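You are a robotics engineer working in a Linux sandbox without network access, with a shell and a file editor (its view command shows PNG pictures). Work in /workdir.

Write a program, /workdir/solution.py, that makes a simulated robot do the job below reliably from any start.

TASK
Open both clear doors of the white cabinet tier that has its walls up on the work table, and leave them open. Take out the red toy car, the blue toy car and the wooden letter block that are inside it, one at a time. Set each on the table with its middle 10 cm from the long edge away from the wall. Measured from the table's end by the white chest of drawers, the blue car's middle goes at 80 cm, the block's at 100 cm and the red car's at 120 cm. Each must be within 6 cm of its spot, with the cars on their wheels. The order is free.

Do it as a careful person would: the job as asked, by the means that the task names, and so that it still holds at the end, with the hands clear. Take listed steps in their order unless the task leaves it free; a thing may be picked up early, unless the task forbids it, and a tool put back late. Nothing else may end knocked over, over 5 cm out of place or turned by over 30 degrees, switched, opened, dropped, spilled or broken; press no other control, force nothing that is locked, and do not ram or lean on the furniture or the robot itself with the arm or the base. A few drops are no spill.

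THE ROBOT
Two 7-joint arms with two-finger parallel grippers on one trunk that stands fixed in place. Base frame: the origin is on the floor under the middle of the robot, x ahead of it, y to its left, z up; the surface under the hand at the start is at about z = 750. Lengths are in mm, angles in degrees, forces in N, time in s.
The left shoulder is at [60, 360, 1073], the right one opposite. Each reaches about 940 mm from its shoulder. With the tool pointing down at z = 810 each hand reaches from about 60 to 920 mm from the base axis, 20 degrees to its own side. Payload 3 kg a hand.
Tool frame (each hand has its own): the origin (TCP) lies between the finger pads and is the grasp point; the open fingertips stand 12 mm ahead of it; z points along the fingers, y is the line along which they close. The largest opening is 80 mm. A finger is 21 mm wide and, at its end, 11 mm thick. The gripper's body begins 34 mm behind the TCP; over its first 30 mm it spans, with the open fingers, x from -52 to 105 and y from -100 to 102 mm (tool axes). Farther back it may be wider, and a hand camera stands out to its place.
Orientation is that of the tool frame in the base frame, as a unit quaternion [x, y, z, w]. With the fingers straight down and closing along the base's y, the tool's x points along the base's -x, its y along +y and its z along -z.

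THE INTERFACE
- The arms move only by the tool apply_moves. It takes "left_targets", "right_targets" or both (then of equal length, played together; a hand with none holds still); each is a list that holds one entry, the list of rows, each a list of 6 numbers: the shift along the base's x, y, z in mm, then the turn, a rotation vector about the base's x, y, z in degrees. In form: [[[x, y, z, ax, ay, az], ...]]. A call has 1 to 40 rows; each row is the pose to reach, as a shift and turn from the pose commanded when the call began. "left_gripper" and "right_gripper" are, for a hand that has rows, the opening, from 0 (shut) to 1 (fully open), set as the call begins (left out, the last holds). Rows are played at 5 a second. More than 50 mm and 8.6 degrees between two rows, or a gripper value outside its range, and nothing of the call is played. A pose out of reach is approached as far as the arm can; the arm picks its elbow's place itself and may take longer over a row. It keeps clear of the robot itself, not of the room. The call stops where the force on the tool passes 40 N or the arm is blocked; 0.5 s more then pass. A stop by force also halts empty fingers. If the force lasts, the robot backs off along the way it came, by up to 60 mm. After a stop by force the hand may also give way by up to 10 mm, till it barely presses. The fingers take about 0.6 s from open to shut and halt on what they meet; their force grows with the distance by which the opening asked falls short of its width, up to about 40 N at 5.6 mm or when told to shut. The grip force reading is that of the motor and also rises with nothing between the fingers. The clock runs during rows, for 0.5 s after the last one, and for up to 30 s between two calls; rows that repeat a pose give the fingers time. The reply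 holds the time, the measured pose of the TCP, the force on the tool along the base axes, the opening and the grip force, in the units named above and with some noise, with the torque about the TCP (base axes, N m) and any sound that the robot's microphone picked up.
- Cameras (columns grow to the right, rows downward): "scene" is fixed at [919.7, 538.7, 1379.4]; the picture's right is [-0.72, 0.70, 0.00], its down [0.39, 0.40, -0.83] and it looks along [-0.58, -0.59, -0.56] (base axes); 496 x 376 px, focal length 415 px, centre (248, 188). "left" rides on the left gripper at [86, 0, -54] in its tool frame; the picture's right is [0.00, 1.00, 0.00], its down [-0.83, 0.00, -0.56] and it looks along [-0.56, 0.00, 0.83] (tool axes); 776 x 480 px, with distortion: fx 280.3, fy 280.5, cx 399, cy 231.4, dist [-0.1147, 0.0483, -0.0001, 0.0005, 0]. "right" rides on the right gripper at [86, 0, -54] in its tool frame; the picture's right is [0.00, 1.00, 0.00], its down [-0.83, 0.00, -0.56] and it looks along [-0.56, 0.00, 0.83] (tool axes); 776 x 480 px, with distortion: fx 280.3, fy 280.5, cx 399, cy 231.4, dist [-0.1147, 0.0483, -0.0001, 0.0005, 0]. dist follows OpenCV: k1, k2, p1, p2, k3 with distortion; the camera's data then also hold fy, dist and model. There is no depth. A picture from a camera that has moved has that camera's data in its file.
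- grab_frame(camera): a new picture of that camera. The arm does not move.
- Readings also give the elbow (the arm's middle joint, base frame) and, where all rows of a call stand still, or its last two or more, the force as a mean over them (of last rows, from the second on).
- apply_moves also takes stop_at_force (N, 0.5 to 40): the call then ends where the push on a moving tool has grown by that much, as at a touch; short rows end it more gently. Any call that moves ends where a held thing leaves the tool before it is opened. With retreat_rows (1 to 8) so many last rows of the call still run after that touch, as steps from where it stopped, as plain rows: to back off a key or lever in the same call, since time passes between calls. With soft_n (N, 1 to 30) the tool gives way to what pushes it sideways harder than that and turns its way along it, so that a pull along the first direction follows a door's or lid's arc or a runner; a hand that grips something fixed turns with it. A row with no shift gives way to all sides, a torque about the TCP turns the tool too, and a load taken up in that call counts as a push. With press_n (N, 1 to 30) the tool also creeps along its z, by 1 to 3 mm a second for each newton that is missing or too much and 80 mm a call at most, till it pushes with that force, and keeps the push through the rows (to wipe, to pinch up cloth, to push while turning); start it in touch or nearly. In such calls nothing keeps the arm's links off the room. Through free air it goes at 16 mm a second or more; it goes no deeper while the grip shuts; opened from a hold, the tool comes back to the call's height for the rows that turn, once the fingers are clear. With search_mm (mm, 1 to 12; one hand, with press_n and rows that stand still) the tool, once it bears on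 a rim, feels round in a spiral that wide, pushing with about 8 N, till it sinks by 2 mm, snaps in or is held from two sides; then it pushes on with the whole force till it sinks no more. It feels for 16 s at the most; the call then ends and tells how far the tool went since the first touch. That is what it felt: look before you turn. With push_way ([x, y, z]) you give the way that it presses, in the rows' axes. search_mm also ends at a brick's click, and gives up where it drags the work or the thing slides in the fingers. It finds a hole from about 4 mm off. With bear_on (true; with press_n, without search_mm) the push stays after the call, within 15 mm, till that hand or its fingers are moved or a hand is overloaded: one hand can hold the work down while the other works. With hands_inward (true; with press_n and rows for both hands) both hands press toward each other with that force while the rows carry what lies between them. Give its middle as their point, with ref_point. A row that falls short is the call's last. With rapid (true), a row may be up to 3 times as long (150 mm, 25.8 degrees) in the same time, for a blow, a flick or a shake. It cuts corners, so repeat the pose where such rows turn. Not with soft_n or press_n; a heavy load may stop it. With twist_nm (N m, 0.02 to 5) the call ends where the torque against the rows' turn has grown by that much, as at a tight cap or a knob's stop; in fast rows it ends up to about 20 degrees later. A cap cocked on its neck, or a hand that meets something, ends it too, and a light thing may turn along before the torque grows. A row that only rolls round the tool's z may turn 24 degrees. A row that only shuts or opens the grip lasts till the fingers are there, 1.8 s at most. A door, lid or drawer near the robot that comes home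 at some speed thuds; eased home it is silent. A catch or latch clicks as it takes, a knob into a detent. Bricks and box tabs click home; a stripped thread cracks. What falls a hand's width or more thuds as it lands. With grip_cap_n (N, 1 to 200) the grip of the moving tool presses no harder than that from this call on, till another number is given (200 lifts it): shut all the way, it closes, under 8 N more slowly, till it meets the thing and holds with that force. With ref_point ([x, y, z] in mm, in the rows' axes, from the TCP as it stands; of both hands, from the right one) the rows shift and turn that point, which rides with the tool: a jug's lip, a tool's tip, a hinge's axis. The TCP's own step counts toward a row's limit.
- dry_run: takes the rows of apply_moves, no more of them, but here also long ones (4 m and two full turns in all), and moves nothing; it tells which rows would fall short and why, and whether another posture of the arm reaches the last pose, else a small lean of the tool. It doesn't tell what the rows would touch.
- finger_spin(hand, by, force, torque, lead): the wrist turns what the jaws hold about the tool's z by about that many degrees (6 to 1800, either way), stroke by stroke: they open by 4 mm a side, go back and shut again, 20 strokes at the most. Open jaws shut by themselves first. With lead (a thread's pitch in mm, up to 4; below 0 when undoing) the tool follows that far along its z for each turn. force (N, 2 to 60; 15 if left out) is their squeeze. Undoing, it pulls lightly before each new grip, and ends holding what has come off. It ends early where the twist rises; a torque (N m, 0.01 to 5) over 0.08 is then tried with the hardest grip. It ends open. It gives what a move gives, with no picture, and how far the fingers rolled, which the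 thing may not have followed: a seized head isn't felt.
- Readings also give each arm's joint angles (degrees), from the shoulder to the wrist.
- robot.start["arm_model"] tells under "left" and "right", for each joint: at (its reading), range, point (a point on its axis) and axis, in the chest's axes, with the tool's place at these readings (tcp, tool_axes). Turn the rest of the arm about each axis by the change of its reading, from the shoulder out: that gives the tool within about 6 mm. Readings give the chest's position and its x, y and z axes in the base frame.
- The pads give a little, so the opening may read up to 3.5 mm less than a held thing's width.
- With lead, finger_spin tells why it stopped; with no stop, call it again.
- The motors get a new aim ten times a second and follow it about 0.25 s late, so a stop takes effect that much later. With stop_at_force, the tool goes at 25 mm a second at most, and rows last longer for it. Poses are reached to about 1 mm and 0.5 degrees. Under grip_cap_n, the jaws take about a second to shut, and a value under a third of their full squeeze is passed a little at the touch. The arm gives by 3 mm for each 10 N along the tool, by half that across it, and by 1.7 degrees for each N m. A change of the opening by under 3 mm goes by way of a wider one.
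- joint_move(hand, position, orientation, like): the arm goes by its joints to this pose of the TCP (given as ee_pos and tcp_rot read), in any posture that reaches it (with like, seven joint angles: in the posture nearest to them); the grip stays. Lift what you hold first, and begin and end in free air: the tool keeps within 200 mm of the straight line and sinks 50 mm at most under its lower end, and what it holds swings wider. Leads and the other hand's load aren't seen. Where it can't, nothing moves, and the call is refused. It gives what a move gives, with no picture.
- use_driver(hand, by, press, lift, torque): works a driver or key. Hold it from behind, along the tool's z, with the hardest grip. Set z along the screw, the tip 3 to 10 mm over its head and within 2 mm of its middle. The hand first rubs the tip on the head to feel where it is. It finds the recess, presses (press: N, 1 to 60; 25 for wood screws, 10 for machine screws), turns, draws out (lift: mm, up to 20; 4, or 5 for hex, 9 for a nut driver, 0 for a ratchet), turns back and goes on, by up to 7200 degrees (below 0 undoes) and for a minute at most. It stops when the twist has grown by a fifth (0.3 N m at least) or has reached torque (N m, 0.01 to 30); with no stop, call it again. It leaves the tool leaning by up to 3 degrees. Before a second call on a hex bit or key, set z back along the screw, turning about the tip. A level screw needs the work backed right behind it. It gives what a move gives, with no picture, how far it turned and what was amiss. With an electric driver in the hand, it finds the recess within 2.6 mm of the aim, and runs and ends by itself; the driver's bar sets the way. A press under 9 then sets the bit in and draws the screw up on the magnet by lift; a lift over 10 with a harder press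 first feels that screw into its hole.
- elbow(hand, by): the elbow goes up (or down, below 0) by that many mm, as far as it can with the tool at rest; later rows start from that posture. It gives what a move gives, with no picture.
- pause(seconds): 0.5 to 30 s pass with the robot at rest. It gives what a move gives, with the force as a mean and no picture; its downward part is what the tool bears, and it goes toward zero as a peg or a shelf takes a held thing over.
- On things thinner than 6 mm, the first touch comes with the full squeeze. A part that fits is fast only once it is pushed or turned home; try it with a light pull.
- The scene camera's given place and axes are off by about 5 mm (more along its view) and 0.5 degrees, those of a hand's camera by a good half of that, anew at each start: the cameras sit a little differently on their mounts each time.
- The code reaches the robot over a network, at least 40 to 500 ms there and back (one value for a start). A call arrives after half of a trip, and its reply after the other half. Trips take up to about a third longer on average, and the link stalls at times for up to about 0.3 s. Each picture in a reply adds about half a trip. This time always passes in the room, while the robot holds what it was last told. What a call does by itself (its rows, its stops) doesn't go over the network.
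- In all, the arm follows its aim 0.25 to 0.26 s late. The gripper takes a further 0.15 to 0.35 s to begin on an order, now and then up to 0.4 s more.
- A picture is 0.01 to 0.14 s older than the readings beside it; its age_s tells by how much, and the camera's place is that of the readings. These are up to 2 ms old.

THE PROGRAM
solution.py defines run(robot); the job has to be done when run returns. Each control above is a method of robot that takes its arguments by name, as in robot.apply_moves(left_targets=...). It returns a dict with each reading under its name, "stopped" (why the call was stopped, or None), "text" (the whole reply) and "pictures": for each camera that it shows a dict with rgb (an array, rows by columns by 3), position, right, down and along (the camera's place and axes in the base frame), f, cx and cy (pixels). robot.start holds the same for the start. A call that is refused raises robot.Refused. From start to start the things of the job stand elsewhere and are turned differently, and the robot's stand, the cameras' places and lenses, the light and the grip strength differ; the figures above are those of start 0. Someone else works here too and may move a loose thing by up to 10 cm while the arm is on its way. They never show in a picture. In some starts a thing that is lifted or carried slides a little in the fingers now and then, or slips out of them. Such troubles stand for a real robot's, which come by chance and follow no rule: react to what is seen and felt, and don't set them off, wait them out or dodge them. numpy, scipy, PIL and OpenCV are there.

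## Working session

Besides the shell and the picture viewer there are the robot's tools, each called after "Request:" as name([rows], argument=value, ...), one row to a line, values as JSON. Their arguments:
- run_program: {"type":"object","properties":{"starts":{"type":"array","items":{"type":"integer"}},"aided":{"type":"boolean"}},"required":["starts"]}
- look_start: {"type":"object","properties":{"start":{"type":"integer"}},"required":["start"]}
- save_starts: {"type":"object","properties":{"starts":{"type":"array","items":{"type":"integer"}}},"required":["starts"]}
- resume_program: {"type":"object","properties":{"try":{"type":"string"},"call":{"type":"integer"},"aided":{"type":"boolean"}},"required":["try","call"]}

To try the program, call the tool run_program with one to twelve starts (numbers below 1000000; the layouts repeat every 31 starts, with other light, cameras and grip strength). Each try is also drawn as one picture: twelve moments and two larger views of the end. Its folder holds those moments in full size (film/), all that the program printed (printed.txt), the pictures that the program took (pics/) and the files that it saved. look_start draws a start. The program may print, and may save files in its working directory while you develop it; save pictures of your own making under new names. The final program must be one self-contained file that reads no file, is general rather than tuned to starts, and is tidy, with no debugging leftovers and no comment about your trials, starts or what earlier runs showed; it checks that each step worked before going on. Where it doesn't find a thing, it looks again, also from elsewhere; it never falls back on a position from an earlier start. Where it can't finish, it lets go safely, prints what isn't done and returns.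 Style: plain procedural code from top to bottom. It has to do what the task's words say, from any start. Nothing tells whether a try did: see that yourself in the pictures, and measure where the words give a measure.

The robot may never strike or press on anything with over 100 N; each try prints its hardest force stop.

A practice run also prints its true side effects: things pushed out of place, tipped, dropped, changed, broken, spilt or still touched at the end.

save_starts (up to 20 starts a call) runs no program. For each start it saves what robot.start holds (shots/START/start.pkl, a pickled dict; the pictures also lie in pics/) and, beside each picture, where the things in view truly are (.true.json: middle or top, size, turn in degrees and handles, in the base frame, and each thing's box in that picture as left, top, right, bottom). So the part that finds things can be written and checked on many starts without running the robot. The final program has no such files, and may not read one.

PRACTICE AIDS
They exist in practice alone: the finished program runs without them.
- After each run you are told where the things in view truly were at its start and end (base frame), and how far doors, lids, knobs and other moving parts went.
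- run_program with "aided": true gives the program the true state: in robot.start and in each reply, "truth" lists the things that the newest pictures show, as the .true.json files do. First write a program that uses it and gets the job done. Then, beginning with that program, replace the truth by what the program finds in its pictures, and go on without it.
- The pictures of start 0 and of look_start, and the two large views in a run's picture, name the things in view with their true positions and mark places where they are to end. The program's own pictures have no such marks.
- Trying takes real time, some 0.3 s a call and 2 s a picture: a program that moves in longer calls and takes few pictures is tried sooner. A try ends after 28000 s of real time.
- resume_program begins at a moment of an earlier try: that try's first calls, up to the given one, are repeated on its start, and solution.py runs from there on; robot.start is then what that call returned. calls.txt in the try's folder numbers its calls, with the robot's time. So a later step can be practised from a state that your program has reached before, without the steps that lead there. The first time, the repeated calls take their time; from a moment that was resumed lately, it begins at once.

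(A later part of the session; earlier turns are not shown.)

Request:
run_program(starts=[2,3,8,18,23,5], aided=true)

```text
start 2: the program ran to its end; ended at 83 s after 54 calls; force stops 0; side effects: car tipped; car was dropped, not set down; block a was dropped, not set down; car was dropped, not set down; picture: runs/007_start2/film.png
truly, at the start (base frame, mm): base tier left door middle [615.0, 109.0, 871.0], turned to 0.0 degrees (shut 0.0, open 150.0); base tier right door middle [615.0, -109.0, 871.0], turned to 0.0 degrees (shut 0.0, open 150.0); toy car middle [796.0, 110.0, 794.0], turned -90.0 degrees; work table front strip top [355.0, 0.0, 750.0], turned -90.0 degrees; toy car middle [796.0, -110.0, 794.0], turned -90.0 degrees; letter block middle [766.0, 0.0, 781.0], turned -90.0 degrees; base tier front snap bead middle [617.0, 0.0, 967.0], slid to 0.0 (shut 0.0, open 4.0); base tier door frame middle [615.0, 0.0, 846.0], turned to 90.0 degrees (shut 0.0, open 90.0); base tier right snap bead middle [816.0, -234.0, 967.0], slid to 0.0 (shut 0.0, open 4.0); base tier right side panel middle [816.0, -235.0, 872.0], turned to 90.0 degrees (shut 0.0, open 90.0); base tier left side panel middle [816.0, 235.0, 872.0], turned to 90.0 degrees (shut 0.0, open 90.0); next tier right door middle [643.0, 461.0, 768.0], turned to -0.0 degrees (shut 0.0, open 150.0); next tier right side panel middle [741.0, 428.0, 779.0], turned to -0.0 degrees (shut 0.0, open 90.0); base tier middle [816.0, 0.0, 769.0], turned -90.0 degrees; next tier door frame middle [618.0, 570.0, 768.0], turned to -0.0 degrees (shut 0.0, open 90.0)
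truly, at the end (base frame, mm): base tier left door middle [615.0, 109.0, 871.0], turned to -0.0 degrees (shut 0.0, open 150.0); base tier right door middle [615.0, -109.0, 871.0], turned to -0.0 degrees (shut 0.0, open 150.0); toy car middle [919.0, 108.0, 794.0], turned -113.0 degrees; work table front strip top [355.0, 0.0, 750.0], turned -90.0 degrees; toy car middle [352.0, -185.0, 781.0], turned 26.0 degrees; letter block middle [566.0, -49.0, 768.0], turned -172.0 degrees; base tier front snap bead middle [618.0, 0.0, 967.0], slid to 0.0 (shut 0.0, open 4.0); base tier door frame middle [615.0, 0.0, 846.0], turned to 89.9 degrees (shut 0.0, open 90.0); rubber mallet middle [565.0, -470.0, 779.0], turned -86.0 degrees; sponge middle [560.0, -720.0, 766.0]
truly, parts that move: base tier left door turns from 0 (shut) to 150 (open) degrees: 0 at the start, 0 to 0 on the way, -0 at the end; base tier right door turns from 0 (shut) to 150 (open) degrees: 0 at the start, 0 to 0 on the way, -0 at the end; base tier front snap bead slides from 0 (shut) to 4 (open) mm: 0 at the start, 0 to 0 on the way, 0 at the end; base tier door frame turns from 0 (shut) to 90 (open) degrees: 90 at the start, 89.9 to 90 on the way, 89.9 at the end; base tier right snap bead slides from 0 (shut) to 4 (open) mm: 0 at the start, 0 to 0 on the way, 0 at the end; base tier right side panel turns from 0 (shut) to 90 (open) degrees: 90 at the start, 90 to 90 on the way, 90 at the end; base tier left side panel turns from 0 (shut) to 90 (open) degrees: 90 at the start, 90 to 90 on the way, 90 at the end; next tier right door turns from 0 (shut) to 150 (open) degrees: -0 at the start, -0 to -0 on the way, -0 at the end
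, -143.9, 1025.9] F [0.3, -0.1, 0.1] w 79.5 J [128, 24, -107, 130, 30, 72, 86] heard: thud
DROP blue car [ 466. -143. 1025.  -82.  -12.    4.]
   54.0 apply r [466.3, -143.9, 1060.3] F [-0.7, -0.4, -0.6] w 79.5 J [130, 25, -112, 127, 30, 78, 86]
  PIC 9 dropped [('toy', [919.0, 108.0, 794.0], -113.0, 180), ('toy', [352.0, -185.0, 781.0], 26.0, 0), ('let', [766.0, 0.0, 781.0], -90.0, 0)] [[615.0, 0.0]]
   55.9 apply r [664.9, -110.6, 1076.0] F [0.2, 0.0, -0.4] w 79.5 J [64, 40, -62, 80, 36, 91, 94]
   60.0 joint r [400.3, -499.5, 1100.5] F [0.2, -0.5, -0.4] w 79.5 J [-22, -34, 0, 147, 0, 67, -23]
PLAN block left [766.   0. 784. -90.   0. -10.] 14.045258248273207 17.70781750062799 [ 41.  53. -34.  52.  37.  79. -77.]
   63.1 joint l [665.4, 10.9, 1074.7] F [0.5, 0.3, -1.1] w 79.9 J [58, 29, -38, 85, 29, 70, -76]
   64.5 apply l [765.6, 11.5, 1025.1] F [0.4, -0.1, 0.2] w 68.2 J [40, 52, -31, 52, 34, 79, -76]
  PIC 10 hover [('toy', [919.0, 108.0, 794.0], -113.0, 180), ('toy', [352.0, -185.0, 781.0], 26.0, 0), ('let', [766.0, 0.0, 781.0], -90.0, 0)] [[615.0, 0.0]]
   66.0 apply l [766.8, 11.5, 849.8] F [-0.6, -0.6, 0.7] w 68.2 J [41, 62, -28, 61, 38, 61, -82]
  PIC 11 above [('toy', [919.0, 108.0, 794.0], -113.0, 180), ('toy', [352.0, -185.0, 781.0], 26.0, 0), ('let', [766.0, 0.0, 781.0], -90.0, 0)] [[615.0, 0.0]]
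   67.6 apply l [766.7, 1.2, 784.4] F [0.1, 1.0, -0.3] w 68.2 J [39, 70, -25, 55, 38, 58, -80]
   69.3 apply l [766.3, -0.1, 784.8] F [0.0, 0.3, 3.3] w 35.3 J [40, 70, -27, 55, 41, 59, -81]
   71.1 apply l [764.9, 10.9, 1025.4] F [0.6, -0.3, -0.8] w 35.3 J [40, 52, -31, 52, 34, 78, -76]
   73.9 apply l [474.9, 14.1, 1025.1] F [-0.5, 0.6, -1.0] w 35.3 J [77, -5, -38, 134, -1, 36, -53]
   76.0 apply l [474.9, 14.3, 1024.3] F [-0.3, 0.5, 0.2] w 79.9 J [77, -5, -38, 135, -1, 36, -53] heard: thud, thud
DROP block [ 476.   15. 1025.  -92.    9.  -10.]
   77.2 apply l [475.5, 14.9, 1059.8] F [0.0, 0.4, -0.1] w 79.9 J [81, -9, -41, 132, -5, 41, -50]
  PIC 12 dropped [('toy', [919.0, 108.0, 794.0], -113.0, 180), ('toy', [352.0, -185.0, 781.0], 26.0, 0), ('let', [566.0, -49.0, 768.0], -172.0, 90)] [[615.0, 0.0]]
   78.9 apply l [664.6, 9.7, 1073.2] F [-0.6, 0.6, 0.5] w 79.9 J [60, 30, -42, 85, 31, 70, -77]
   82.5 joint l [465.4, 0.0, 1080.0] F [0.4, -0.3, 1.3] w 79.9 J [53, -1, -12, 118, 0, 63, 42]
  PIC 13 survey [('toy', [919.0, 108.0, 794.0], -113.0, 180), ('toy', [352.0, -185.0, 781.0], 26.0, 0), ('let', [566.0, -49.0, 768.0], -172.0, 90)] [[615.0, 0.0]]

start 3: the program ran to its end; ended at 73 s after 49 calls; force stops 0; side effects: car tipped; car was dropped, not set down; block a was dropped, not set down; car was dropped, not set down; picture: runs/007_start3/film.png
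truly, at the start (base frame, mm): base tier left door middle [584.0, 74.0, 871.0], turned to 0.0 degrees (shut 0.0, open 150.0); base tier right door middle [584.0, -144.0, 871.0], turned to 0.0 degrees (shut 0.0, open 150.0); toy car middle [765.0, 75.0, 794.0], turned -90.0 degrees; work table front strip top [305.0, 0.0, 750.0], turned -90.0 degrees; toy car middle [765.0, -145.0, 794.0], turned -90.0 degrees; letter block middle [735.0, -35.0, 781.0], turned -90.0 degrees; base tier front snap bead middle [586.0, -35.0, 967.0], slid to 0.0 (shut 0.0, open 4.0); base tier left snap bead middle [785.0, 198.0, 967.0], slid to 0.0 (shut 0.0, open 4.0); base tier right snap bead middle [785.0, -269.0, 967.0], slid to 0.0 (shut 0.0, open 4.0); base tier left side panel middle [785.0, 200.0, 872.0], turned to 90.0 degrees (shut 0.0, open 90.0); base tier door frame middle [584.0, -35.0, 846.0], turned to 90.0 degrees (shut 0.0, open 90.0); base tier right side panel middle [785.0, -270.0, 872.0], turned to 90.0 degrees (shut 0.0, open 90.0); next tier right door middle [612.0, 426.0, 768.0], turned to -0.0 degrees (shut 0.0, open 150.0); next tier right side panel middle [710.0, 393.0, 779.0], turned to -0.0 degrees (shut 0.0, open 90.0); next tier door frame middle [587.0, 535.0, 768.0], turned to -0.0 degrees (shut 0.0, open 90.0); base tier middle [785.0, -35.0, 769.0], turned -90.0 degrees
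truly, at the end (base frame, mm): base tier left door middle [584.0, 74.0, 871.0], turned to 0.0 degrees (shut 0.0, open 150.0); base tier right door middle [584.0, -144.0, 871.0], turned to 0.0 degrees (shut 0.0, open 150.0); toy car middle [451.0, 136.0, 779.0], turned -64.0 degrees; work table front strip top [305.0, 0.0, 750.0], turned -90.0 degrees; toy car middle [743.0, -147.0, 794.0], turned -90.0 degrees; letter block middle [409.0, 39.0, 768.0], turned -125.0 degrees; base tier front snap bead middle [586.0, -35.0, 967.0], slid to 0.0 (shut 0.0, open 4.0); base tier door frame middle [584.0, -35.0, 846.0], turned to 90.0 degrees (shut 0.0, open 90.0); rubber mallet middle [515.0, -470.0, 779.0], turned -86.0 degrees; sponge middle [510.0, -720.0, 766.0]
truly, parts that move: base tier left door turns from 0 (shut) to 150 (open) degrees: 0 at the start, 0 to 0 on the way, 0 at the end; base tier right door turns from 0 (shut) to 150 (open) degrees: 0 at the start, 0 to 0 on the way, 0 at the end; base tier front snap bead slides from 0 (shut) to 4 (open) mm: 0 at the start, 0 to 0 on the way, 0 at the end; base tier left snap bead slides from 0 (shut) to 4 (open) mm: 0 at the start, 0 to 0 on the way, 0 at the end; base tier right snap bead slides from 0 (shut) to 4 (open) mm: 0 at the start, 0 to 0 on the way, 0 at the end; base tier left side panel turns from 0 (shut) to 90 (open) degrees: 90 at the start, 90 to 90 on the way, 90 at the end; base tier door frame turns from 0 (shut) to 90 (open) degrees: 90 at the start, 90 to 90 on the way, 90 at the end; base tier right side panel turns from 0 (shut) to 90 (open) degrees: 90 at the start, 90 to 90 on the way, 90 at the end
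 F [0.1, 0.6, -0.9] w 80.4 J [46, 39, -40, 78, 25, 72, 95] heard: thud
DROP blue car [ 744. -145. 1025.  -90.    0.    0.]
   46.0 apply r [694.6, -144.6, 1061.0] F [-0.2, -0.3, 0.2] w 80.4 J [53, 28, -43, 89, 20, 71, 97]
  PIC 7 dropped [('toy', [451.0, 136.0, 779.0], -64.0, 111), ('toy', [743.0, -147.0, 794.0], -90.0, 0), ('let', [735.0, -35.0, 781.0], -90.0, 0)] [[584.0, -35.0]]
   47.1 apply r [636.0, -144.0, 1075.0] F [0.3, -0.8, -0.4] w 80.4 J [64, 16, -48, 103, 13, 66, 102]
   51.4 joint r [399.5, -500.3, 1099.9] F [0.3, 0.1, 0.4] w 80.4 J [-23, -34, 0, 147, 0, 67, -22]
PLAN block left [735. -35. 784. -90.   0. -20.] 12.251776647831463 32.57829868748816 [ 46.  44. -32.  69.  44.  69. -82.]
   54.6 joint l [633.7, -13.1, 1074.4] F [0.2, -0.4, 0.6] w 79.7 J [58, 22, -34, 95, 35, 61, -78]
   56.0 apply l [734.0, -12.3, 1025.5] F [1.0, 0.5, -0.3] w 68.1 J [44, 42, -29, 70, 41, 68, -81]
  PIC 8 hover [('toy', [451.0, 136.0, 779.0], -64.0, 111), ('toy', [743.0, -147.0, 794.0], -90.0, 0), ('let', [735.0, -35.0, 781.0], -90.0, 0)] [[584.0, -35.0]]
   57.6 apply l [736.6, -12.7, 845.2] F [0.1, 0.3, -0.2] w 68.1 J [43, 56, -24, 73, 48, 54, -90]
  PIC 9 above [('toy', [451.0, 136.0, 779.0], -64.0, 111), ('toy', [743.0, -147.0, 794.0], -90.0, 0), ('let', [735.0, -35.0, 781.0], -90.0, 0)] [[584.0, -35.0]]
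   59.1 apply l [735.6, -34.0, 784.4] F [-0.6, 0.6, -0.4] w 68.1 J [41, 64, -21, 67, 49, 51, -89]
   60.8 apply l [735.3, -34.4, 784.6] F [0.8, 0.5, -0.2] w 35.4 J [42, 64, -23, 67, 50, 51, -89]
   62.6 apply l [735.5, -10.7, 1025.1] F [0.7, -0.5, 0.1] w 35.4 J [45, 43, -31, 69, 42, 69, -82]
   64.5 apply l [445.8, -13.7, 1022.8] F [-0.3, -0.6, -1.0] w 35.4 J [68, 1, -30, 126, 26, 54, -69]
   66.1 apply l [446.2, -13.7, 1022.8] F [-0.2, -0.1, -0.1] w 79.7 J [68, 1, -30, 126, 26, 55, -69] heard: thud
DROP block [ 446.  -17. 1025.  -94.  -11.  -17.]
   67.3 apply l [446.6, -12.8, 1058.7] F [-0.5, 0.6, 0.3] w 79.7 J [68, -2, -29, 123, 23, 59, -66]
  PIC 10 dropped [('toy', [451.0, 136.0, 779.0], -64.0, 111), ('toy', [743.0, -147.0, 794.0], -90.0, 0), ('let', [409.0, 39.0, 768.0], -125.0, 180)] [[584.0, -35.0]]
   69.0 apply l [635.6, -16.6, 1074.5] F [0.6, -0.6, 0.1] w 79.7 J [58, 23, -34, 94, 34, 62, -78]
   72.7 joint l [433.6, -35.2, 1079.7] F [-0.2, 0.6, 0.2] w 79.7 J [61, -1, -15, 118, 0, 62, 47]
  PIC 11 survey [('toy', [451.0, 136.0, 779.0], -64.0, 111), ('toy', [743.0, -147.0, 794.0], -90.0, 0), ('let', [409.0, 39.0, 768.0], -125.0, 180)] [[584.0, -35.0]]

start 8: the program ran to its end; ended at 76 s after 48 calls; force stops 0; side effects: car tipped; block a was dropped, not set down; car was dropped, not set down; car was dropped, not set down; picture: runs/007_start8/film.png
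truly, at the start (base frame, mm): base tier left door middle [584.0, 84.0, 871.0], turned to 0.0 degrees (shut 0.0, open 150.0); base tier right door middle [584.0, -134.0, 871.0], turned to 0.0 degrees (shut 0.0, open 150.0); toy car middle [765.0, 85.0, 794.0], turned -90.0 degrees; work table front strip top [305.0, 0.0, 750.0], turned -90.0 degrees; toy car middle [765.0, -135.0, 794.0], turned -90.0 degrees; letter block middle [735.0, -25.0, 781.0], turned -90.0 degrees; base tier front snap bead middle [586.0, -25.0, 967.0], slid to 0.0 (shut 0.0, open 4.0); base tier left side panel middle [785.0, 210.0, 872.0], turned to 90.0 degrees (shut 0.0, open 90.0); base tier right snap bead middle [785.0, -259.0, 967.0], slid to 0.0 (shut 0.0, open 4.0); base tier door frame middle [584.0, -25.0, 846.0], turned to 90.0 degrees (shut 0.0, open 90.0); next tier right side panel middle [710.0, 403.0, 779.0], turned to -0.0 degrees (shut 0.0, open 90.0); next tier right door middle [612.0, 436.0, 768.0], turned to -0.0 degrees (shut 0.0, open 150.0); base tier right side panel middle [785.0, -260.0, 872.0], turned to 90.0 degrees (shut 0.0, open 90.0); next tier door frame middle [587.0, 545.0, 768.0], turned to -0.0 degrees (shut 0.0, open 90.0); next tier back snap bead middle [712.0, 545.0, 766.0], slid to 0.0 (shut 0.0, open 4.0); next tier middle [710.0, 545.0, 769.0], turned -90.0 degrees
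truly, at the end (base frame, mm): base tier left door middle [584.0, 84.0, 871.0], turned to 0.0 degrees (shut 0.0, open 150.0); base tier right door middle [584.0, -134.0, 871.0], turned to 0.0 degrees (shut 0.0, open 150.0); toy car middle [741.0, 82.0, 794.0], turned -90.0 degrees; work table front strip top [305.0, 0.0, 750.0], turned -90.0 degrees; toy car middle [356.0, -227.0, 781.0], turned -146.0 degrees; letter block middle [439.0, -72.0, 768.0], turned -99.0 degrees; base tier front snap bead middle [586.0, -25.0, 967.0], slid to 0.0 (shut 0.0, open 4.0); base tier door frame middle [584.0, -25.0, 846.0], turned to 90.0 degrees (shut 0.0, open 90.0); next tier door frame middle [587.0, 545.0, 768.0], turned to -0.0 degrees (shut 0.0, open 90.0); next tier right door middle [612.0, 436.0, 768.0], turned to -0.0 degrees (shut 0.0, open 150.0); next tier left door middle [612.0, 654.0, 768.0], turned to -0.0 degrees (shut 0.0, open 150.0); base tier left snap bead middle [785.0, 208.0, 967.0], slid to 0.0 (shut 0.0, open 4.0)
truly, parts that move: base tier left door turns from 0 (shut) to 150 (open) degrees: 0 at the start, 0 to 0 on the way, 0 at the end; base tier right door turns from 0 (shut) to 150 (open) degrees: 0 at the start, 0 to 0 on the way, 0 at the end; base tier front snap bead slides from 0 (shut) to 4 (open) mm: 0 at the start, 0 to 0 on the way, 0 at the end; base tier left side panel turns from 0 (shut) to 90 (open) degrees: 90 at the start, 90 to 90 on the way, 90 at the end; base tier right snap bead slides from 0 (shut) to 4 (open) mm: 0 at the start, 0 to 0 on the way, 0 at the end; base tier door frame turns from 0 (shut) to 90 (open) degrees: 90 at the start, 90 to 90 on the way, 90 at the end; next tier right side panel turns from 0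 (shut) to 90 (open) degrees: -0 at the start, -0 to -0 on the way, -0 at the end; next tier right door turns from 0 (shut) to 150 (open) degrees: -0 at the start, -0 to -0 on the way, -0 at the end
.9, -0.6, -0.8] w 37.6 J [52, -21, -27, 146, -10, 50, 119]
   50.1 apply r [447.5, -176.4, 1027.3] F [-0.6, -0.2, 0.4] w 80.0 J [52, -21, -27, 146, -10, 50, 119] heard: thud
DROP blue car [ 448. -176. 1025.  -86.    2.    2.]
   51.4 apply r [446.0, -178.9, 1062.9] F [0.2, 0.3, 0.7] w 80.0 J [51, -24, -25, 143, -10, 56, 119]
  PIC 7 dropped [('toy', [741.0, 82.0, 794.0], -90.0, 0), ('toy', [356.0, -227.0, 781.0], -146.0, 180), ('let', [735.0, -25.0, 781.0], -90.0, 0)] [[584.0, -25.0]]
   53.6 apply r [633.3, -134.4, 1072.2] F [-0.9, -0.3, 0.5] w 80.0 J [48, 13, -29, 103, 7, 66, 107]
PLAN block right [735. -25. 784. -90.   0.  20.] 14.00276753300193 16.58839191105622 [ 19.  34.   3.  79.  19.  61. 102.]
   55.6 joint r [633.8, -46.9, 1074.5] F [0.0, 0.1, 0.1] w 80.0 J [42, 15, -19, 102, 27, 59, 100]
   56.9 apply r [734.7, -49.9, 1023.7] F [0.2, -0.6, 0.0] w 68.0 J [34, 35, -17, 79, 32, 64, 96]
  PIC 8 hover [('toy', [741.0, 82.0, 794.0], -90.0, 0), ('toy', [356.0, -227.0, 781.0], -146.0, 180), ('let', [735.0, -25.0, 781.0], -90.0, 0)] [[584.0, -25.0]]
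   58.9 apply r [733.7, -47.7, 845.2] F [0.0, -0.2, -0.6] w 68.0 J [31, 48, -12, 83, 38, 48, 88]
  PIC 9 above [('toy', [741.0, 82.0, 794.0], -90.0, 0), ('toy', [356.0, -227.0, 781.0], -146.0, 180), ('let', [735.0, -25.0, 781.0], -90.0, 0)] [[584.0, -25.0]]
   60.7 apply r [734.8, -25.7, 783.3] F [-0.4, 0.4, 0.7] w 68.0 J [31, 56, -10, 77, 39, 45, 88]
   62.6 apply r [734.6, -25.8, 783.0] F [0.6, 0.5, -0.1] w 35.2 J [31, 56, -10, 77, 39, 44, 88]
   65.2 apply r [734.7, -47.4, 1024.0] F [-1.3, -0.3, -0.2] w 35.2 J [32, 35, -15, 79, 31, 64, 97]
   67.5 apply r [452.8, -62.9, 1024.9] F [0.1, -0.7, 0.1] w 35.1 J [43, -12, -9, 145, 27, 33, 105]
   69.8 apply r [453.2, -62.8, 1024.7] F [0.1, 1.1, -0.2] w 79.5 J [43, -12, -9, 145, 27, 33, 105] heard: thud
DROP block [ 454.  -61. 1025.  -92.    4.   23.]
   71.1 apply r [451.6, -63.1, 1061.4] F [0.1, 0.6, 0.5] w 79.5 J [44, -16, -10, 143, 22, 38, 110]
  PIC 10 dropped [('toy', [741.0, 82.0, 794.0], -90.0, 0), ('toy', [356.0, -227.0, 781.0], -146.0, 180), ('let', [439.0, -72.0, 768.0], -99.0, 0)] [[584.0, -25.0]]
   73.1 apply r [634.6, -46.8, 1077.0] F [-0.4, -0.1, 1.2] w 79.5 J [38, 15, -15, 102, 26, 59, 101]
   75.4 joint r [433.1, -25.4, 1080.3] F [-0.9, -0.1, 0.6] w 79.5 J [46, -8, -4, 127, -1, 62, 43]
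  PIC 11 survey [('toy', [741.0, 82.0, 794.0], -90.0, 0), ('toy', [356.0, -227.0, 781.0], -146.0, 180), ('let', [439.0, -72.0, 768.0], -99.0, 0)] [[584.0, -25.0]]

start 18: the program ran to its end; ended at 65 s after 45 calls; force stops 0; side effects: block a was dropped, not set down; car was dropped, not set down; picture: runs/007_start18/film.png
truly, at the start (base frame, mm): base tier left door middle [584.0, 20.0, 871.0], turned to 0.0 degrees (shut 0.0, open 150.0); base tier right door middle [584.0, -198.0, 871.0], turned to 0.0 degrees (shut 0.0, open 150.0); toy car middle [765.0, 21.0, 794.0], turned -90.0 degrees; work table front strip top [305.0, -50.0, 750.0], turned -90.0 degrees; toy car middle [765.0, -199.0, 794.0], turned -90.0 degrees; letter block middle [735.0, -89.0, 781.0], turned -90.0 degrees; base tier left side panel middle [785.0, 146.0, 872.0], turned to 90.0 degrees (shut 0.0, open 90.0); base tier front snap bead middle [586.0, -89.0, 967.0], slid to 0.0 (shut 0.0, open 4.0); base tier right snap bead middle [785.0, -322.0, 967.0], slid to 0.0 (shut 0.0, open 4.0); next tier right side panel middle [710.0, 339.0, 779.0], turned to -0.0 degrees (shut 0.0, open 90.0); base tier door frame middle [584.0, -89.0, 846.0], turned to 90.0 degrees (shut 0.0, open 90.0); next tier right door middle [612.0, 372.0, 768.0], turned to -0.0 degrees (shut 0.0, open 150.0); base tier right side panel middle [785.0, -324.0, 872.0], turned to 90.0 degrees (shut 0.0, open 90.0); next tier door frame middle [587.0, 481.0, 768.0], turned to -0.0 degrees (shut 0.0, open 90.0); base tier middle [785.0, -89.0, 769.0], turned -90.0 degrees; rubber mallet middle [515.0, -520.0, 779.0], turned -86.0 degrees
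truly, at the end (base frame, mm): base tier left door middle [584.0, 20.0, 871.0], turned to 0.0 degrees (shut 0.0, open 150.0); base tier right door middle [584.0, -198.0, 871.0], turned to 0.0 degrees (shut 0.0, open 150.0); toy car middle [421.0, 53.0, 781.0], turned -118.0 degrees; work table front strip top [305.0, -50.0, 750.0], turned -90.0 degrees; toy car middle [834.0, -204.0, 794.0], turned -92.0 degrees; letter block middle [284.0, -225.0, 768.0], turned -23.0 degrees; base tier front snap bead middle [586.0, -89.0, 967.0], slid to 0.0 (shut 0.0, open 4.0); base tier door frame middle [584.0, -89.0, 846.0], turned to 90.0 degrees (shut 0.0, open 90.0); next tier door frame middle [587.0, 481.0, 768.0], turned to -0.0 degrees (shut 0.0, open 90.0); next tier left door middle [612.0, 590.0, 768.0], turned to -0.0 degrees (shut 0.0, open 150.0); next tier right door middle [612.0, 372.0, 768.0], turned to -0.0 degrees (shut 0.0, open 150.0); base tier left snap bead middle [785.0, 144.0, 967.0], slid to 0.0 (shut 0.0, open 4.0)
truly, parts that move: base tier left door turns from 0 (shut) to 150 (open) degrees: 0 at the start, 0 to 0 on the way, 0 at the end; base tier right door turns from 0 (shut) to 150 (open) degrees: 0 at the start, 0 to 0 on the way, 0 at the end; base tier left side panel turns from 0 (shut) to 90 (open) degrees: 90 at the start, 90 to 90 on the way, 90 at the end; base tier front snap bead slides from 0 (shut) to 4 (open) mm: 0 at the start, 0 to 0 on the way, 0 at the end; base tier right snap bead slides from 0 (shut) to 4 (open) mm: 0 at the start, 0 to 0 on the way, 0 at the end; next tier right side panel turns from 0 (shut) to 90 (open) degrees: -0 at the start, -0 to -0 on the way, -0 at the end; base tier door frame turns from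 0 (shut) to 90 (open) degrees: 90 at the start, 90 to 90 on the way, 90 at the end; next tier right door turns from 0 (shut) to 150 (open) degrees: -0 at the start, -0 to -0 on the way, -0 at the end
.] 45.421952309686205 14.760496760918926 [ 13.  30.   0.  83.  -0.  67. 104.]
   38.1 joint r [634.1, -198.5, 1075.1] F [0.5, 0.6, -0.3] w 70.1 J [34, 9, -19, 108, 3, 64, 104]
   40.0 apply r [743.5, -198.2, 1026.9] F [0.1, 0.5, 1.2] w 70.1 J [27, 31, -18, 83, 10, 68, 99]
  PIC 7 hover [('toy', [421.0, 53.0, 781.0], -118.0, 0), ('toy', [834.0, -204.0, 794.0], -92.0, 0), ('let', [735.0, -89.0, 781.0], -90.0, 0)] [[584.0, -89.0]]
MOVED blue car [ 816. -203.  -91.] [ 834. -204.  -92.]
   42.4 apply r [632.7, -199.3, 1074.8] F [0.1, 0.9, -1.3] w 70.1 J [34, 8, -19, 108, 3, 64, 105]
PLAN block right [735. -89. 784.   0.   0.  10.] 29.83352543180017 17.021023904738364 [20. 48.  1. 51.  3. 90. 21.]
   46.4 joint r [633.7, -88.7, 1075.0] F [-0.1, -0.5, -1.1] w 70.1 J [29, 21, -5, 88, 6, 81, 22]
   48.1 apply r [744.0, -90.0, 1025.0] F [-0.6, -0.6, 0.5] w 68.1 J [25, 48, -8, 52, 9, 90, 18]
  PIC 8 hover [('toy', [421.0, 53.0, 781.0], -118.0, 0), ('toy', [834.0, -204.0, 794.0], -92.0, 0), ('let', [735.0, -89.0, 781.0], -90.0, 0)] [[584.0, -89.0]]
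   49.8 apply r [745.8, -88.4, 847.5] F [-0.7, -0.2, -0.3] w 68.1 J [25, 56, -6, 63, 9, 71, 17]
  PIC 9 above [('toy', [421.0, 53.0, 781.0], -118.0, 0), ('toy', [834.0, -204.0, 794.0], -92.0, 0), ('let', [735.0, -89.0, 781.0], -90.0, 0)] [[584.0, -89.0]]
   51.4 apply r [733.8, -89.6, 784.9] F [0.2, -0.2, 0.1] w 68.1 J [25, 60, -6, 67, 10, 63, 17]
   53.1 apply r [733.6, -89.6, 784.5] F [-0.5, 0.5, -0.5] w 35.3 J [25, 60, -6, 67, 10, 63, 17]
   54.9 apply r [740.7, -87.2, 1024.4] F [-0.3, 0.3, -1.1] w 35.3 J [24, 47, -6, 53, 7, 89, 19]
   57.7 apply r [444.0, -116.4, 1024.2] F [-0.5, -0.3, -0.1] w 35.3 J [34, -4, -3, 129, 4, 70, 18]
   60.0 apply r [443.4, -117.0, 1024.1] F [-0.7, -0.3, -0.2] w 79.9 J [34, -5, -3, 129, 4, 70, 18] heard: thud
DROP block [ 4.450e+02 -1.160e+02  1.025e+03  1.200e+01 -1.000e+00  1.500e+01]
   61.2 apply r [443.1, -117.2, 1059.0] F [-1.7, -0.3, 0.1] w 79.9 J [34, -7, -3, 126, 4, 75, 18]
  PIC 10 dropped [('toy', [421.0, 53.0, 781.0], -118.0, 0), ('toy', [834.0, -204.0, 794.0], -92.0, 0), ('let', [284.0, -225.0, 768.0], -23.0, 90)] [[584.0, -89.0]]
   62.9 apply r [633.8, -89.7, 1074.7] F [0.0, -0.3, 0.7] w 79.9 J [28, 21, -5, 88, 6, 81, 22]
   65.0 joint r [433.8, -89.4, 1079.7] F [0.1, -0.2, 0.1] w 79.9 J [35, -15, 1, 134, 0, 61, 36]
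  PIC 11 survey [('toy', [421.0, 53.0, 781.0], -118.0, 0), ('toy', [834.0, -204.0, 794.0], -92.0, 0), ('let', [284.0, -225.0, 768.0], -23.0, 90)] [[584.0, -89.0]]

start 23: the program ran to its end; ended at 81 s after 50 calls; force stops 0; side effects: car tipped; car was dropped, not set down; car was dropped, not set down; block a was dropped, not set down; picture: runs/007_start23/film.png
truly, at the start (base frame, mm): base tier left door middle [634.0, 125.0, 871.0], turned to 0.0 degrees (shut 0.0, open 150.0); base tier right door middle [634.0, -93.0, 871.0], turned to 0.0 degrees (shut 0.0, open 150.0); toy car middle [815.0, 126.0, 794.0], turned -90.0 degrees; work table front strip top [355.0, 0.0, 750.0], turned -90.0 degrees; toy car middle [815.0, -94.0, 794.0], turned -90.0 degrees; letter block middle [785.0, 16.0, 781.0], turned -90.0 degrees; base tier front snap bead middle [636.0, 16.0, 967.0], slid to 0.0 (shut 0.0, open 4.0); base tier door frame middle [634.0, 16.0, 846.0], turned to 90.0 degrees (shut 0.0, open 90.0); base tier right side panel middle [835.0, -219.0, 872.0], turned to 90.0 degrees (shut 0.0, open 90.0); rubber mallet middle [565.0, -470.0, 779.0], turned -86.0 degrees; base tier left side panel middle [835.0, 251.0, 872.0], turned to 90.0 degrees (shut 0.0, open 90.0); next tier right door middle [662.0, 477.0, 768.0], turned to -0.0 degrees (shut 0.0, open 150.0); next tier right side panel middle [760.0, 444.0, 779.0], turned to -0.0 degrees (shut 0.0, open 90.0)
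truly, at the end (base frame, mm): base tier left door middle [634.0, 125.0, 871.0], turned to 0.0 degrees (shut 0.0, open 150.0); base tier right door middle [634.0, -93.0, 871.0], turned to 0.0 degrees (shut 0.0, open 150.0); toy car middle [502.0, 161.0, 781.0], turned -98.0 degrees; work table front strip top [355.0, 0.0, 750.0], turned -90.0 degrees; toy car middle [400.0, -78.0, 781.0], turned -126.0 degrees; letter block middle [376.0, 43.0, 768.0], turned -100.0 degrees; base tier door frame middle [634.0, 16.0, 846.0], turned to 90.0 degrees (shut 0.0, open 90.0); rubber mallet middle [565.0, -470.0, 779.0], turned -86.0 degrees; sponge middle [560.0, -720.0, 766.0]
truly, parts that move: base tier left door turns from 0 (shut) to 150 (open) degrees: 0 at the start, 0 to 0 on the way, 0 at the end; base tier right door turns from 0 (shut) to 150 (open) degrees: 0 at the start, 0 to 0 on the way, 0 at the end; base tier front snap bead slides from 0 (shut) to 4 (open) mm: 0 at the start, 0 to 0 on the way, 0 at the end; base tier door frame turns from 0 (shut) to 90 (open) degrees: 90 at the start, 90 to 90 on the way, 90 at the end; base tier right side panel turns from 0 (shut) to 90 (open) degrees: 90 at the start, 90 to 90 on the way, 90 at the end; base tier left side panel turns from 0 (shut) to 90 (open) degrees: 90 at the start, 90 to 90 on the way, 90 at the end; next tier right door turns from 0 (shut) to 150 (open) degrees: -0 at the start, -0 to -0 on the way, -0 at the end; next tier right side panel turns from 0 (shut) to 90 (open) degrees: -0 at the start, -0 to -0 on the way, -0 at the end
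 1023.5] F [-0.2, -0.4, 0.4] w 80.1 J [124, 20, -101, 127, 28, 71, 90] heard: thud
DROP blue car [ 476. -122. 1025.  -82.  -11.    5.]
   52.4 apply r [474.0, -122.6, 1059.8] F [0.2, 0.0, 0.2] w 80.1 J [128, 22, -108, 124, 28, 76, 90]
  PIC 7 dropped [('toy', [502.0, 161.0, 781.0], -98.0, 0), ('toy', [400.0, -78.0, 781.0], -126.0, 180), ('let', [785.0, 16.0, 781.0], -90.0, 0)] [[634.0, 16.0]]
   54.3 apply r [684.7, -93.9, 1077.4] F [0.7, 0.2, 1.0] w 80.1 J [68, 36, -62, 88, 42, 76, 90]
   58.4 joint r [399.5, -500.2, 1099.9] F [0.3, -1.1, 0.6] w 80.1 J [-22, -34, 0, 147, 0, 67, -23]
PLAN block left [785.  16. 784. -90.   0. -20.] 12.080824298170398 21.92480813416359 [ 18.  47.   4.  57.  17.  69. -75.]
   61.1 joint l [684.4, 38.0, 1075.2] F [0.1, 0.9, -0.5] w 79.9 J [43, 25, -24, 88, 32, 65, -82]
   62.5 apply l [785.3, 39.8, 1026.0] F [-0.3, -0.5, -1.6] w 68.0 J [31, 49, -20, 56, 36, 74, -81]
  PIC 8 hover [('toy', [502.0, 161.0, 781.0], -98.0, 0), ('toy', [400.0, -78.0, 781.0], -126.0, 180), ('let', [785.0, 16.0, 781.0], -90.0, 0)] [[634.0, 16.0]]
   64.4 apply l [784.7, 40.8, 844.5] F [-0.4, 0.4, -0.8] w 68.0 J [30, 60, -17, 63, 40, 57, -89]
  PIC 9 above [('toy', [502.0, 161.0, 781.0], -98.0, 0), ('toy', [400.0, -78.0, 781.0], -126.0, 180), ('let', [785.0, 16.0, 781.0], -90.0, 0)] [[634.0, 16.0]]
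   66.2 apply l [784.2, 17.5, 784.2] F [0.3, -1.0, -0.1] w 68.0 J [30, 69, -14, 55, 40, 55, -87]
   68.0 apply l [784.2, 17.2, 784.6] F [0.3, -0.2, -0.7] w 35.2 J [30, 68, -14, 55, 40, 55, -87]
   69.8 apply l [785.9, 40.2, 1023.2] F [0.0, 0.9, -0.7] w 35.2 J [31, 49, -20, 56, 36, 74, -82]
   72.0 apply l [475.8, 49.2, 1023.8] F [0.5, -1.6, 0.0] w 35.2 J [49, -2, -18, 130, 27, 54, -78]
   73.5 apply l [476.1, 49.1, 1023.6] F [0.3, -0.2, -0.5] w 79.8 J [49, -2, -18, 130, 27, 54, -78] heard: thud, thud
DROP block [ 477.   50. 1025.  -94.   -9.  -21.]
   74.7 apply l [476.0, 50.5, 1058.8] F [-0.1, 0.5, 0.3] w 79.8 J [48, -5, -18, 127, 25, 58, -75]
  PIC 10 dropped [('toy', [502.0, 161.0, 781.0], -98.0, 0), ('toy', [400.0, -78.0, 781.0], -126.0, 180), ('let', [376.0, 43.0, 768.0], -100.0, 180)] [[634.0, 16.0]]
   76.6 apply l [686.2, 38.8, 1075.8] F [-0.1, -0.7, 1.0] w 79.8 J [41, 25, -23, 88, 31, 65, -82]
   80.3 joint l [483.2, 16.3, 1080.5] F [-0.3, 1.2, 0.9] w 79.8 J [50, -1, -11, 118, 0, 63, 39]
  PIC 11 survey [('toy', [502.0, 161.0, 781.0], -98.0, 0), ('toy', [400.0, -78.0, 781.0], -126.0, 180), ('let', [376.0, 43.0, 768.0], -100.0, 180)] [[634.0, 16.0]]

start 5: the program ran to its end; ended at 77 s after 46 calls; force stops 0; side effects: car was dropped, not set down; block a was dropped, not set down; picture: runs/007_start5/film.png
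truly, at the start (base frame, mm): base tier left door middle [584.0, 67.0, 871.0], turned to 0.0 degrees (shut 0.0, open 150.0); base tier right door middle [584.0, -151.0, 871.0], turned to 0.0 degrees (shut 0.0, open 150.0); toy car middle [765.0, 68.0, 794.0], turned -90.0 degrees; work table front strip top [305.0, 0.0, 750.0], turned -90.0 degrees; toy car middle [765.0, -152.0, 794.0], turned -90.0 degrees; letter block middle [735.0, -42.0, 781.0], turned -90.0 degrees; base tier left snap bead middle [785.0, 191.0, 967.0], slid to 0.0 (shut 0.0, open 4.0); base tier front snap bead middle [586.0, -42.0, 967.0], slid to 0.0 (shut 0.0, open 4.0); base tier left side panel middle [785.0, 193.0, 872.0], turned to 90.0 degrees (shut 0.0, open 90.0); base tier right snap bead middle [785.0, -276.0, 967.0], slid to 0.0 (shut 0.0, open 4.0); base tier right side panel middle [785.0, -277.0, 872.0], turned to 90.0 degrees (shut 0.0, open 90.0); base tier door frame middle [584.0, -42.0, 846.0], turned to 90.0 degrees (shut 0.0, open 90.0); rubber mallet middle [515.0, -470.0, 779.0], turned -86.0 degrees; next tier right side panel middle [710.0, 386.0, 779.0], turned to -0.0 degrees (shut 0.0, open 90.0); base tier middle [785.0, -42.0, 769.0], turned -90.0 degrees; next tier right door middle [612.0, 419.0, 768.0], turned to -0.0 degrees (shut 0.0, open 150.0)
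truly, at the end (base frame, mm): base tier left door middle [584.0, 67.0, 871.0], turned to 0.0 degrees (shut 0.0, open 150.0); base tier right door middle [584.0, -151.0, 871.0], turned to 0.0 degrees (shut 0.0, open 150.0); toy car middle [409.0, 54.0, 781.0], turned -60.0 degrees; work table front strip top [305.0, 0.0, 750.0], turned -90.0 degrees; toy car middle [814.0, -84.0, 794.0], turned -90.0 degrees; letter block middle [391.0, -168.0, 768.0], turned -37.0 degrees; base tier front snap bead middle [586.0, -42.0, 967.0], slid to 0.0 (shut 0.0, open 4.0); base tier door frame middle [584.0, -42.0, 846.0], turned to 90.0 degrees (shut 0.0, open 90.0); rubber mallet middle [515.0, -470.0, 779.0], turned -86.0 degrees; sponge middle [510.0, -720.0, 766.0]
truly, parts that move: base tier left door turns from 0 (shut) to 150 (open) degrees: 0 at the start, 0 to 0 on the way, 0 at the end; base tier right door turns from 0 (shut) to 150 (open) degrees: 0 at the start, 0 to 0 on the way, 0 at the end; base tier left snap bead slides from 0 (shut) to 4 (open) mm: 0 at the start, 0 to 0 on the way, 0 at the end; base tier front snap bead slides from 0 (shut) to 4 (open) mm: 0 at the start, 0 to 0 on the way, 0 at the end; base tier left side panel turns from 0 (shut) to 90 (open) degrees: 90 at the start, 90 to 90 on the way, 90 at the end; base tier right snap bead slides from 0 (shut) to 4 (open) mm: 0 at the start, 0 to 0 on the way, 0 at the end; base tier right side panel turns from 0 (shut) to 90 (open) degrees: 90 at the start, 90 to 90 on the way, 90 at the end; base tier door frame turns from 0 (shut) to 90 (open) degrees: 90 at the start, 90 to 90 on the way, 90 at the end
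]
   44.6 joint r [634.2, -96.0, 1075.3] F [0.3, 0.8, -0.5] w 69.7 J [23, 14, 2, 99, -1, 67, -66]
   46.0 apply r [743.8, -96.2, 1024.9] F [0.5, -0.2, 0.1] w 69.7 J [20, 37, 1, 72, -1, 71, -69]
  PIC 7 hover [('toy', [409.0, 54.0, 781.0], -60.0, 0), ('toy', [814.0, -84.0, 794.0], -90.0, 0), ('let', [735.0, -42.0, 781.0], -90.0, 0)] [[584.0, -42.0]]
MOVED blue car [806. -96. -89.] [814. -84. -90.]
   48.5 apply r [632.7, -96.6, 1074.8] F [-0.1, -0.5, -0.1] w 69.7 J [22, 14, 3, 99, -1, 67, -66]
   53.5 joint r [400.5, -499.6, 1099.8] F [0.0, 0.0, 0.9] w 69.7 J [-22, -33, -1, 147, 0, 67, -22]
PLAN block left [735.         -42.         796.10100717   0.         -20.
   0.        ] 4.420067434888477 34.41760761639249 [23. 40.  4. 70. 18. 62. 19.]
   56.2 joint l [633.9, -19.9, 1075.2] F [-0.1, 1.7, 1.8] w 80.0 J [37, 19, -8, 95, 24, 58, 18]
   58.2 apply l [735.3, -20.5, 1027.3] F [-0.4, 0.3, -0.5] w 68.0 J [30, 40, -7, 69, 25, 64, 15]
  PIC 8 hover [('toy', [409.0, 54.0, 781.0], -60.0, 0), ('toy', [814.0, -84.0, 794.0], -90.0, 0), ('let', [735.0, -42.0, 781.0], -90.0, 0)] [[584.0, -42.0]]
   60.7 apply l [735.0, -19.6, 857.9] F [0.3, 0.4, 0.4] w 68.0 J [30, 52, -5, 74, 30, 49, 8]
  PIC 9 above [('toy', [409.0, 54.0, 781.0], -60.0, 0), ('toy', [814.0, -84.0, 794.0], -90.0, 0), ('let', [735.0, -42.0, 781.0], -90.0, 0)] [[584.0, -42.0]]
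   62.4 apply l [735.1, -41.8, 795.9] F [-0.6, 0.0, 0.0] w 68.0 J [31, 60, -4, 68, 30, 46, 9]
   64.1 apply l [736.0, -41.8, 799.3] F [0.5, 0.7, 5.2] w 37.6 J [31, 60, -4, 68, 30, 46, 9]
   65.9 apply l [735.5, -19.3, 1025.3] F [0.5, 0.7, -1.0] w 37.3 J [30, 40, -6, 69, 24, 64, 16]
   68.8 apply l [433.3, -26.2, 1025.5] F [0.1, -0.5, -0.7] w 35.7 J [42, -5, 2, 137, 32, 33, 10]
   70.4 apply l [433.5, -26.1, 1025.3] F [0.0, 1.0, -0.4] w 79.6 J [42, -5, 2, 137, 32, 33, 10] heard: thud
DROP block [ 432.  -26. 1025.  -10.  -25.   -6.]
   71.6 apply l [431.9, -25.5, 1060.6] F [-0.1, 0.1, 0.9] w 79.6 J [41, -8, 2, 136, 29, 37, 13]
  PIC 10 dropped [('toy', [409.0, 54.0, 781.0], -60.0, 0), ('toy', [814.0, -84.0, 794.0], -90.0, 0), ('let', [391.0, -168.0, 768.0], -37.0, 90)] [[584.0, -42.0]]
   74.3 apply l [633.8, -19.9, 1076.4] F [0.2, 0.4, 0.5] w 79.6 J [36, 19, -7, 95, 23, 58, 18]
   76.6 joint l [434.4, -42.1, 1079.7] F [-0.3, -1.1, -0.3] w 79.6 J [49, 0, -2, 118, 0, 62, 47]
  PIC 11 survey [('toy', [409.0, 54.0, 781.0], -60.0, 0), ('toy', [814.0, -84.0, 794.0], -90.0, 0), ('let', [391.0, -168.0, 768.0], -37.0, 90)] [[584.0, -42.0]]
```

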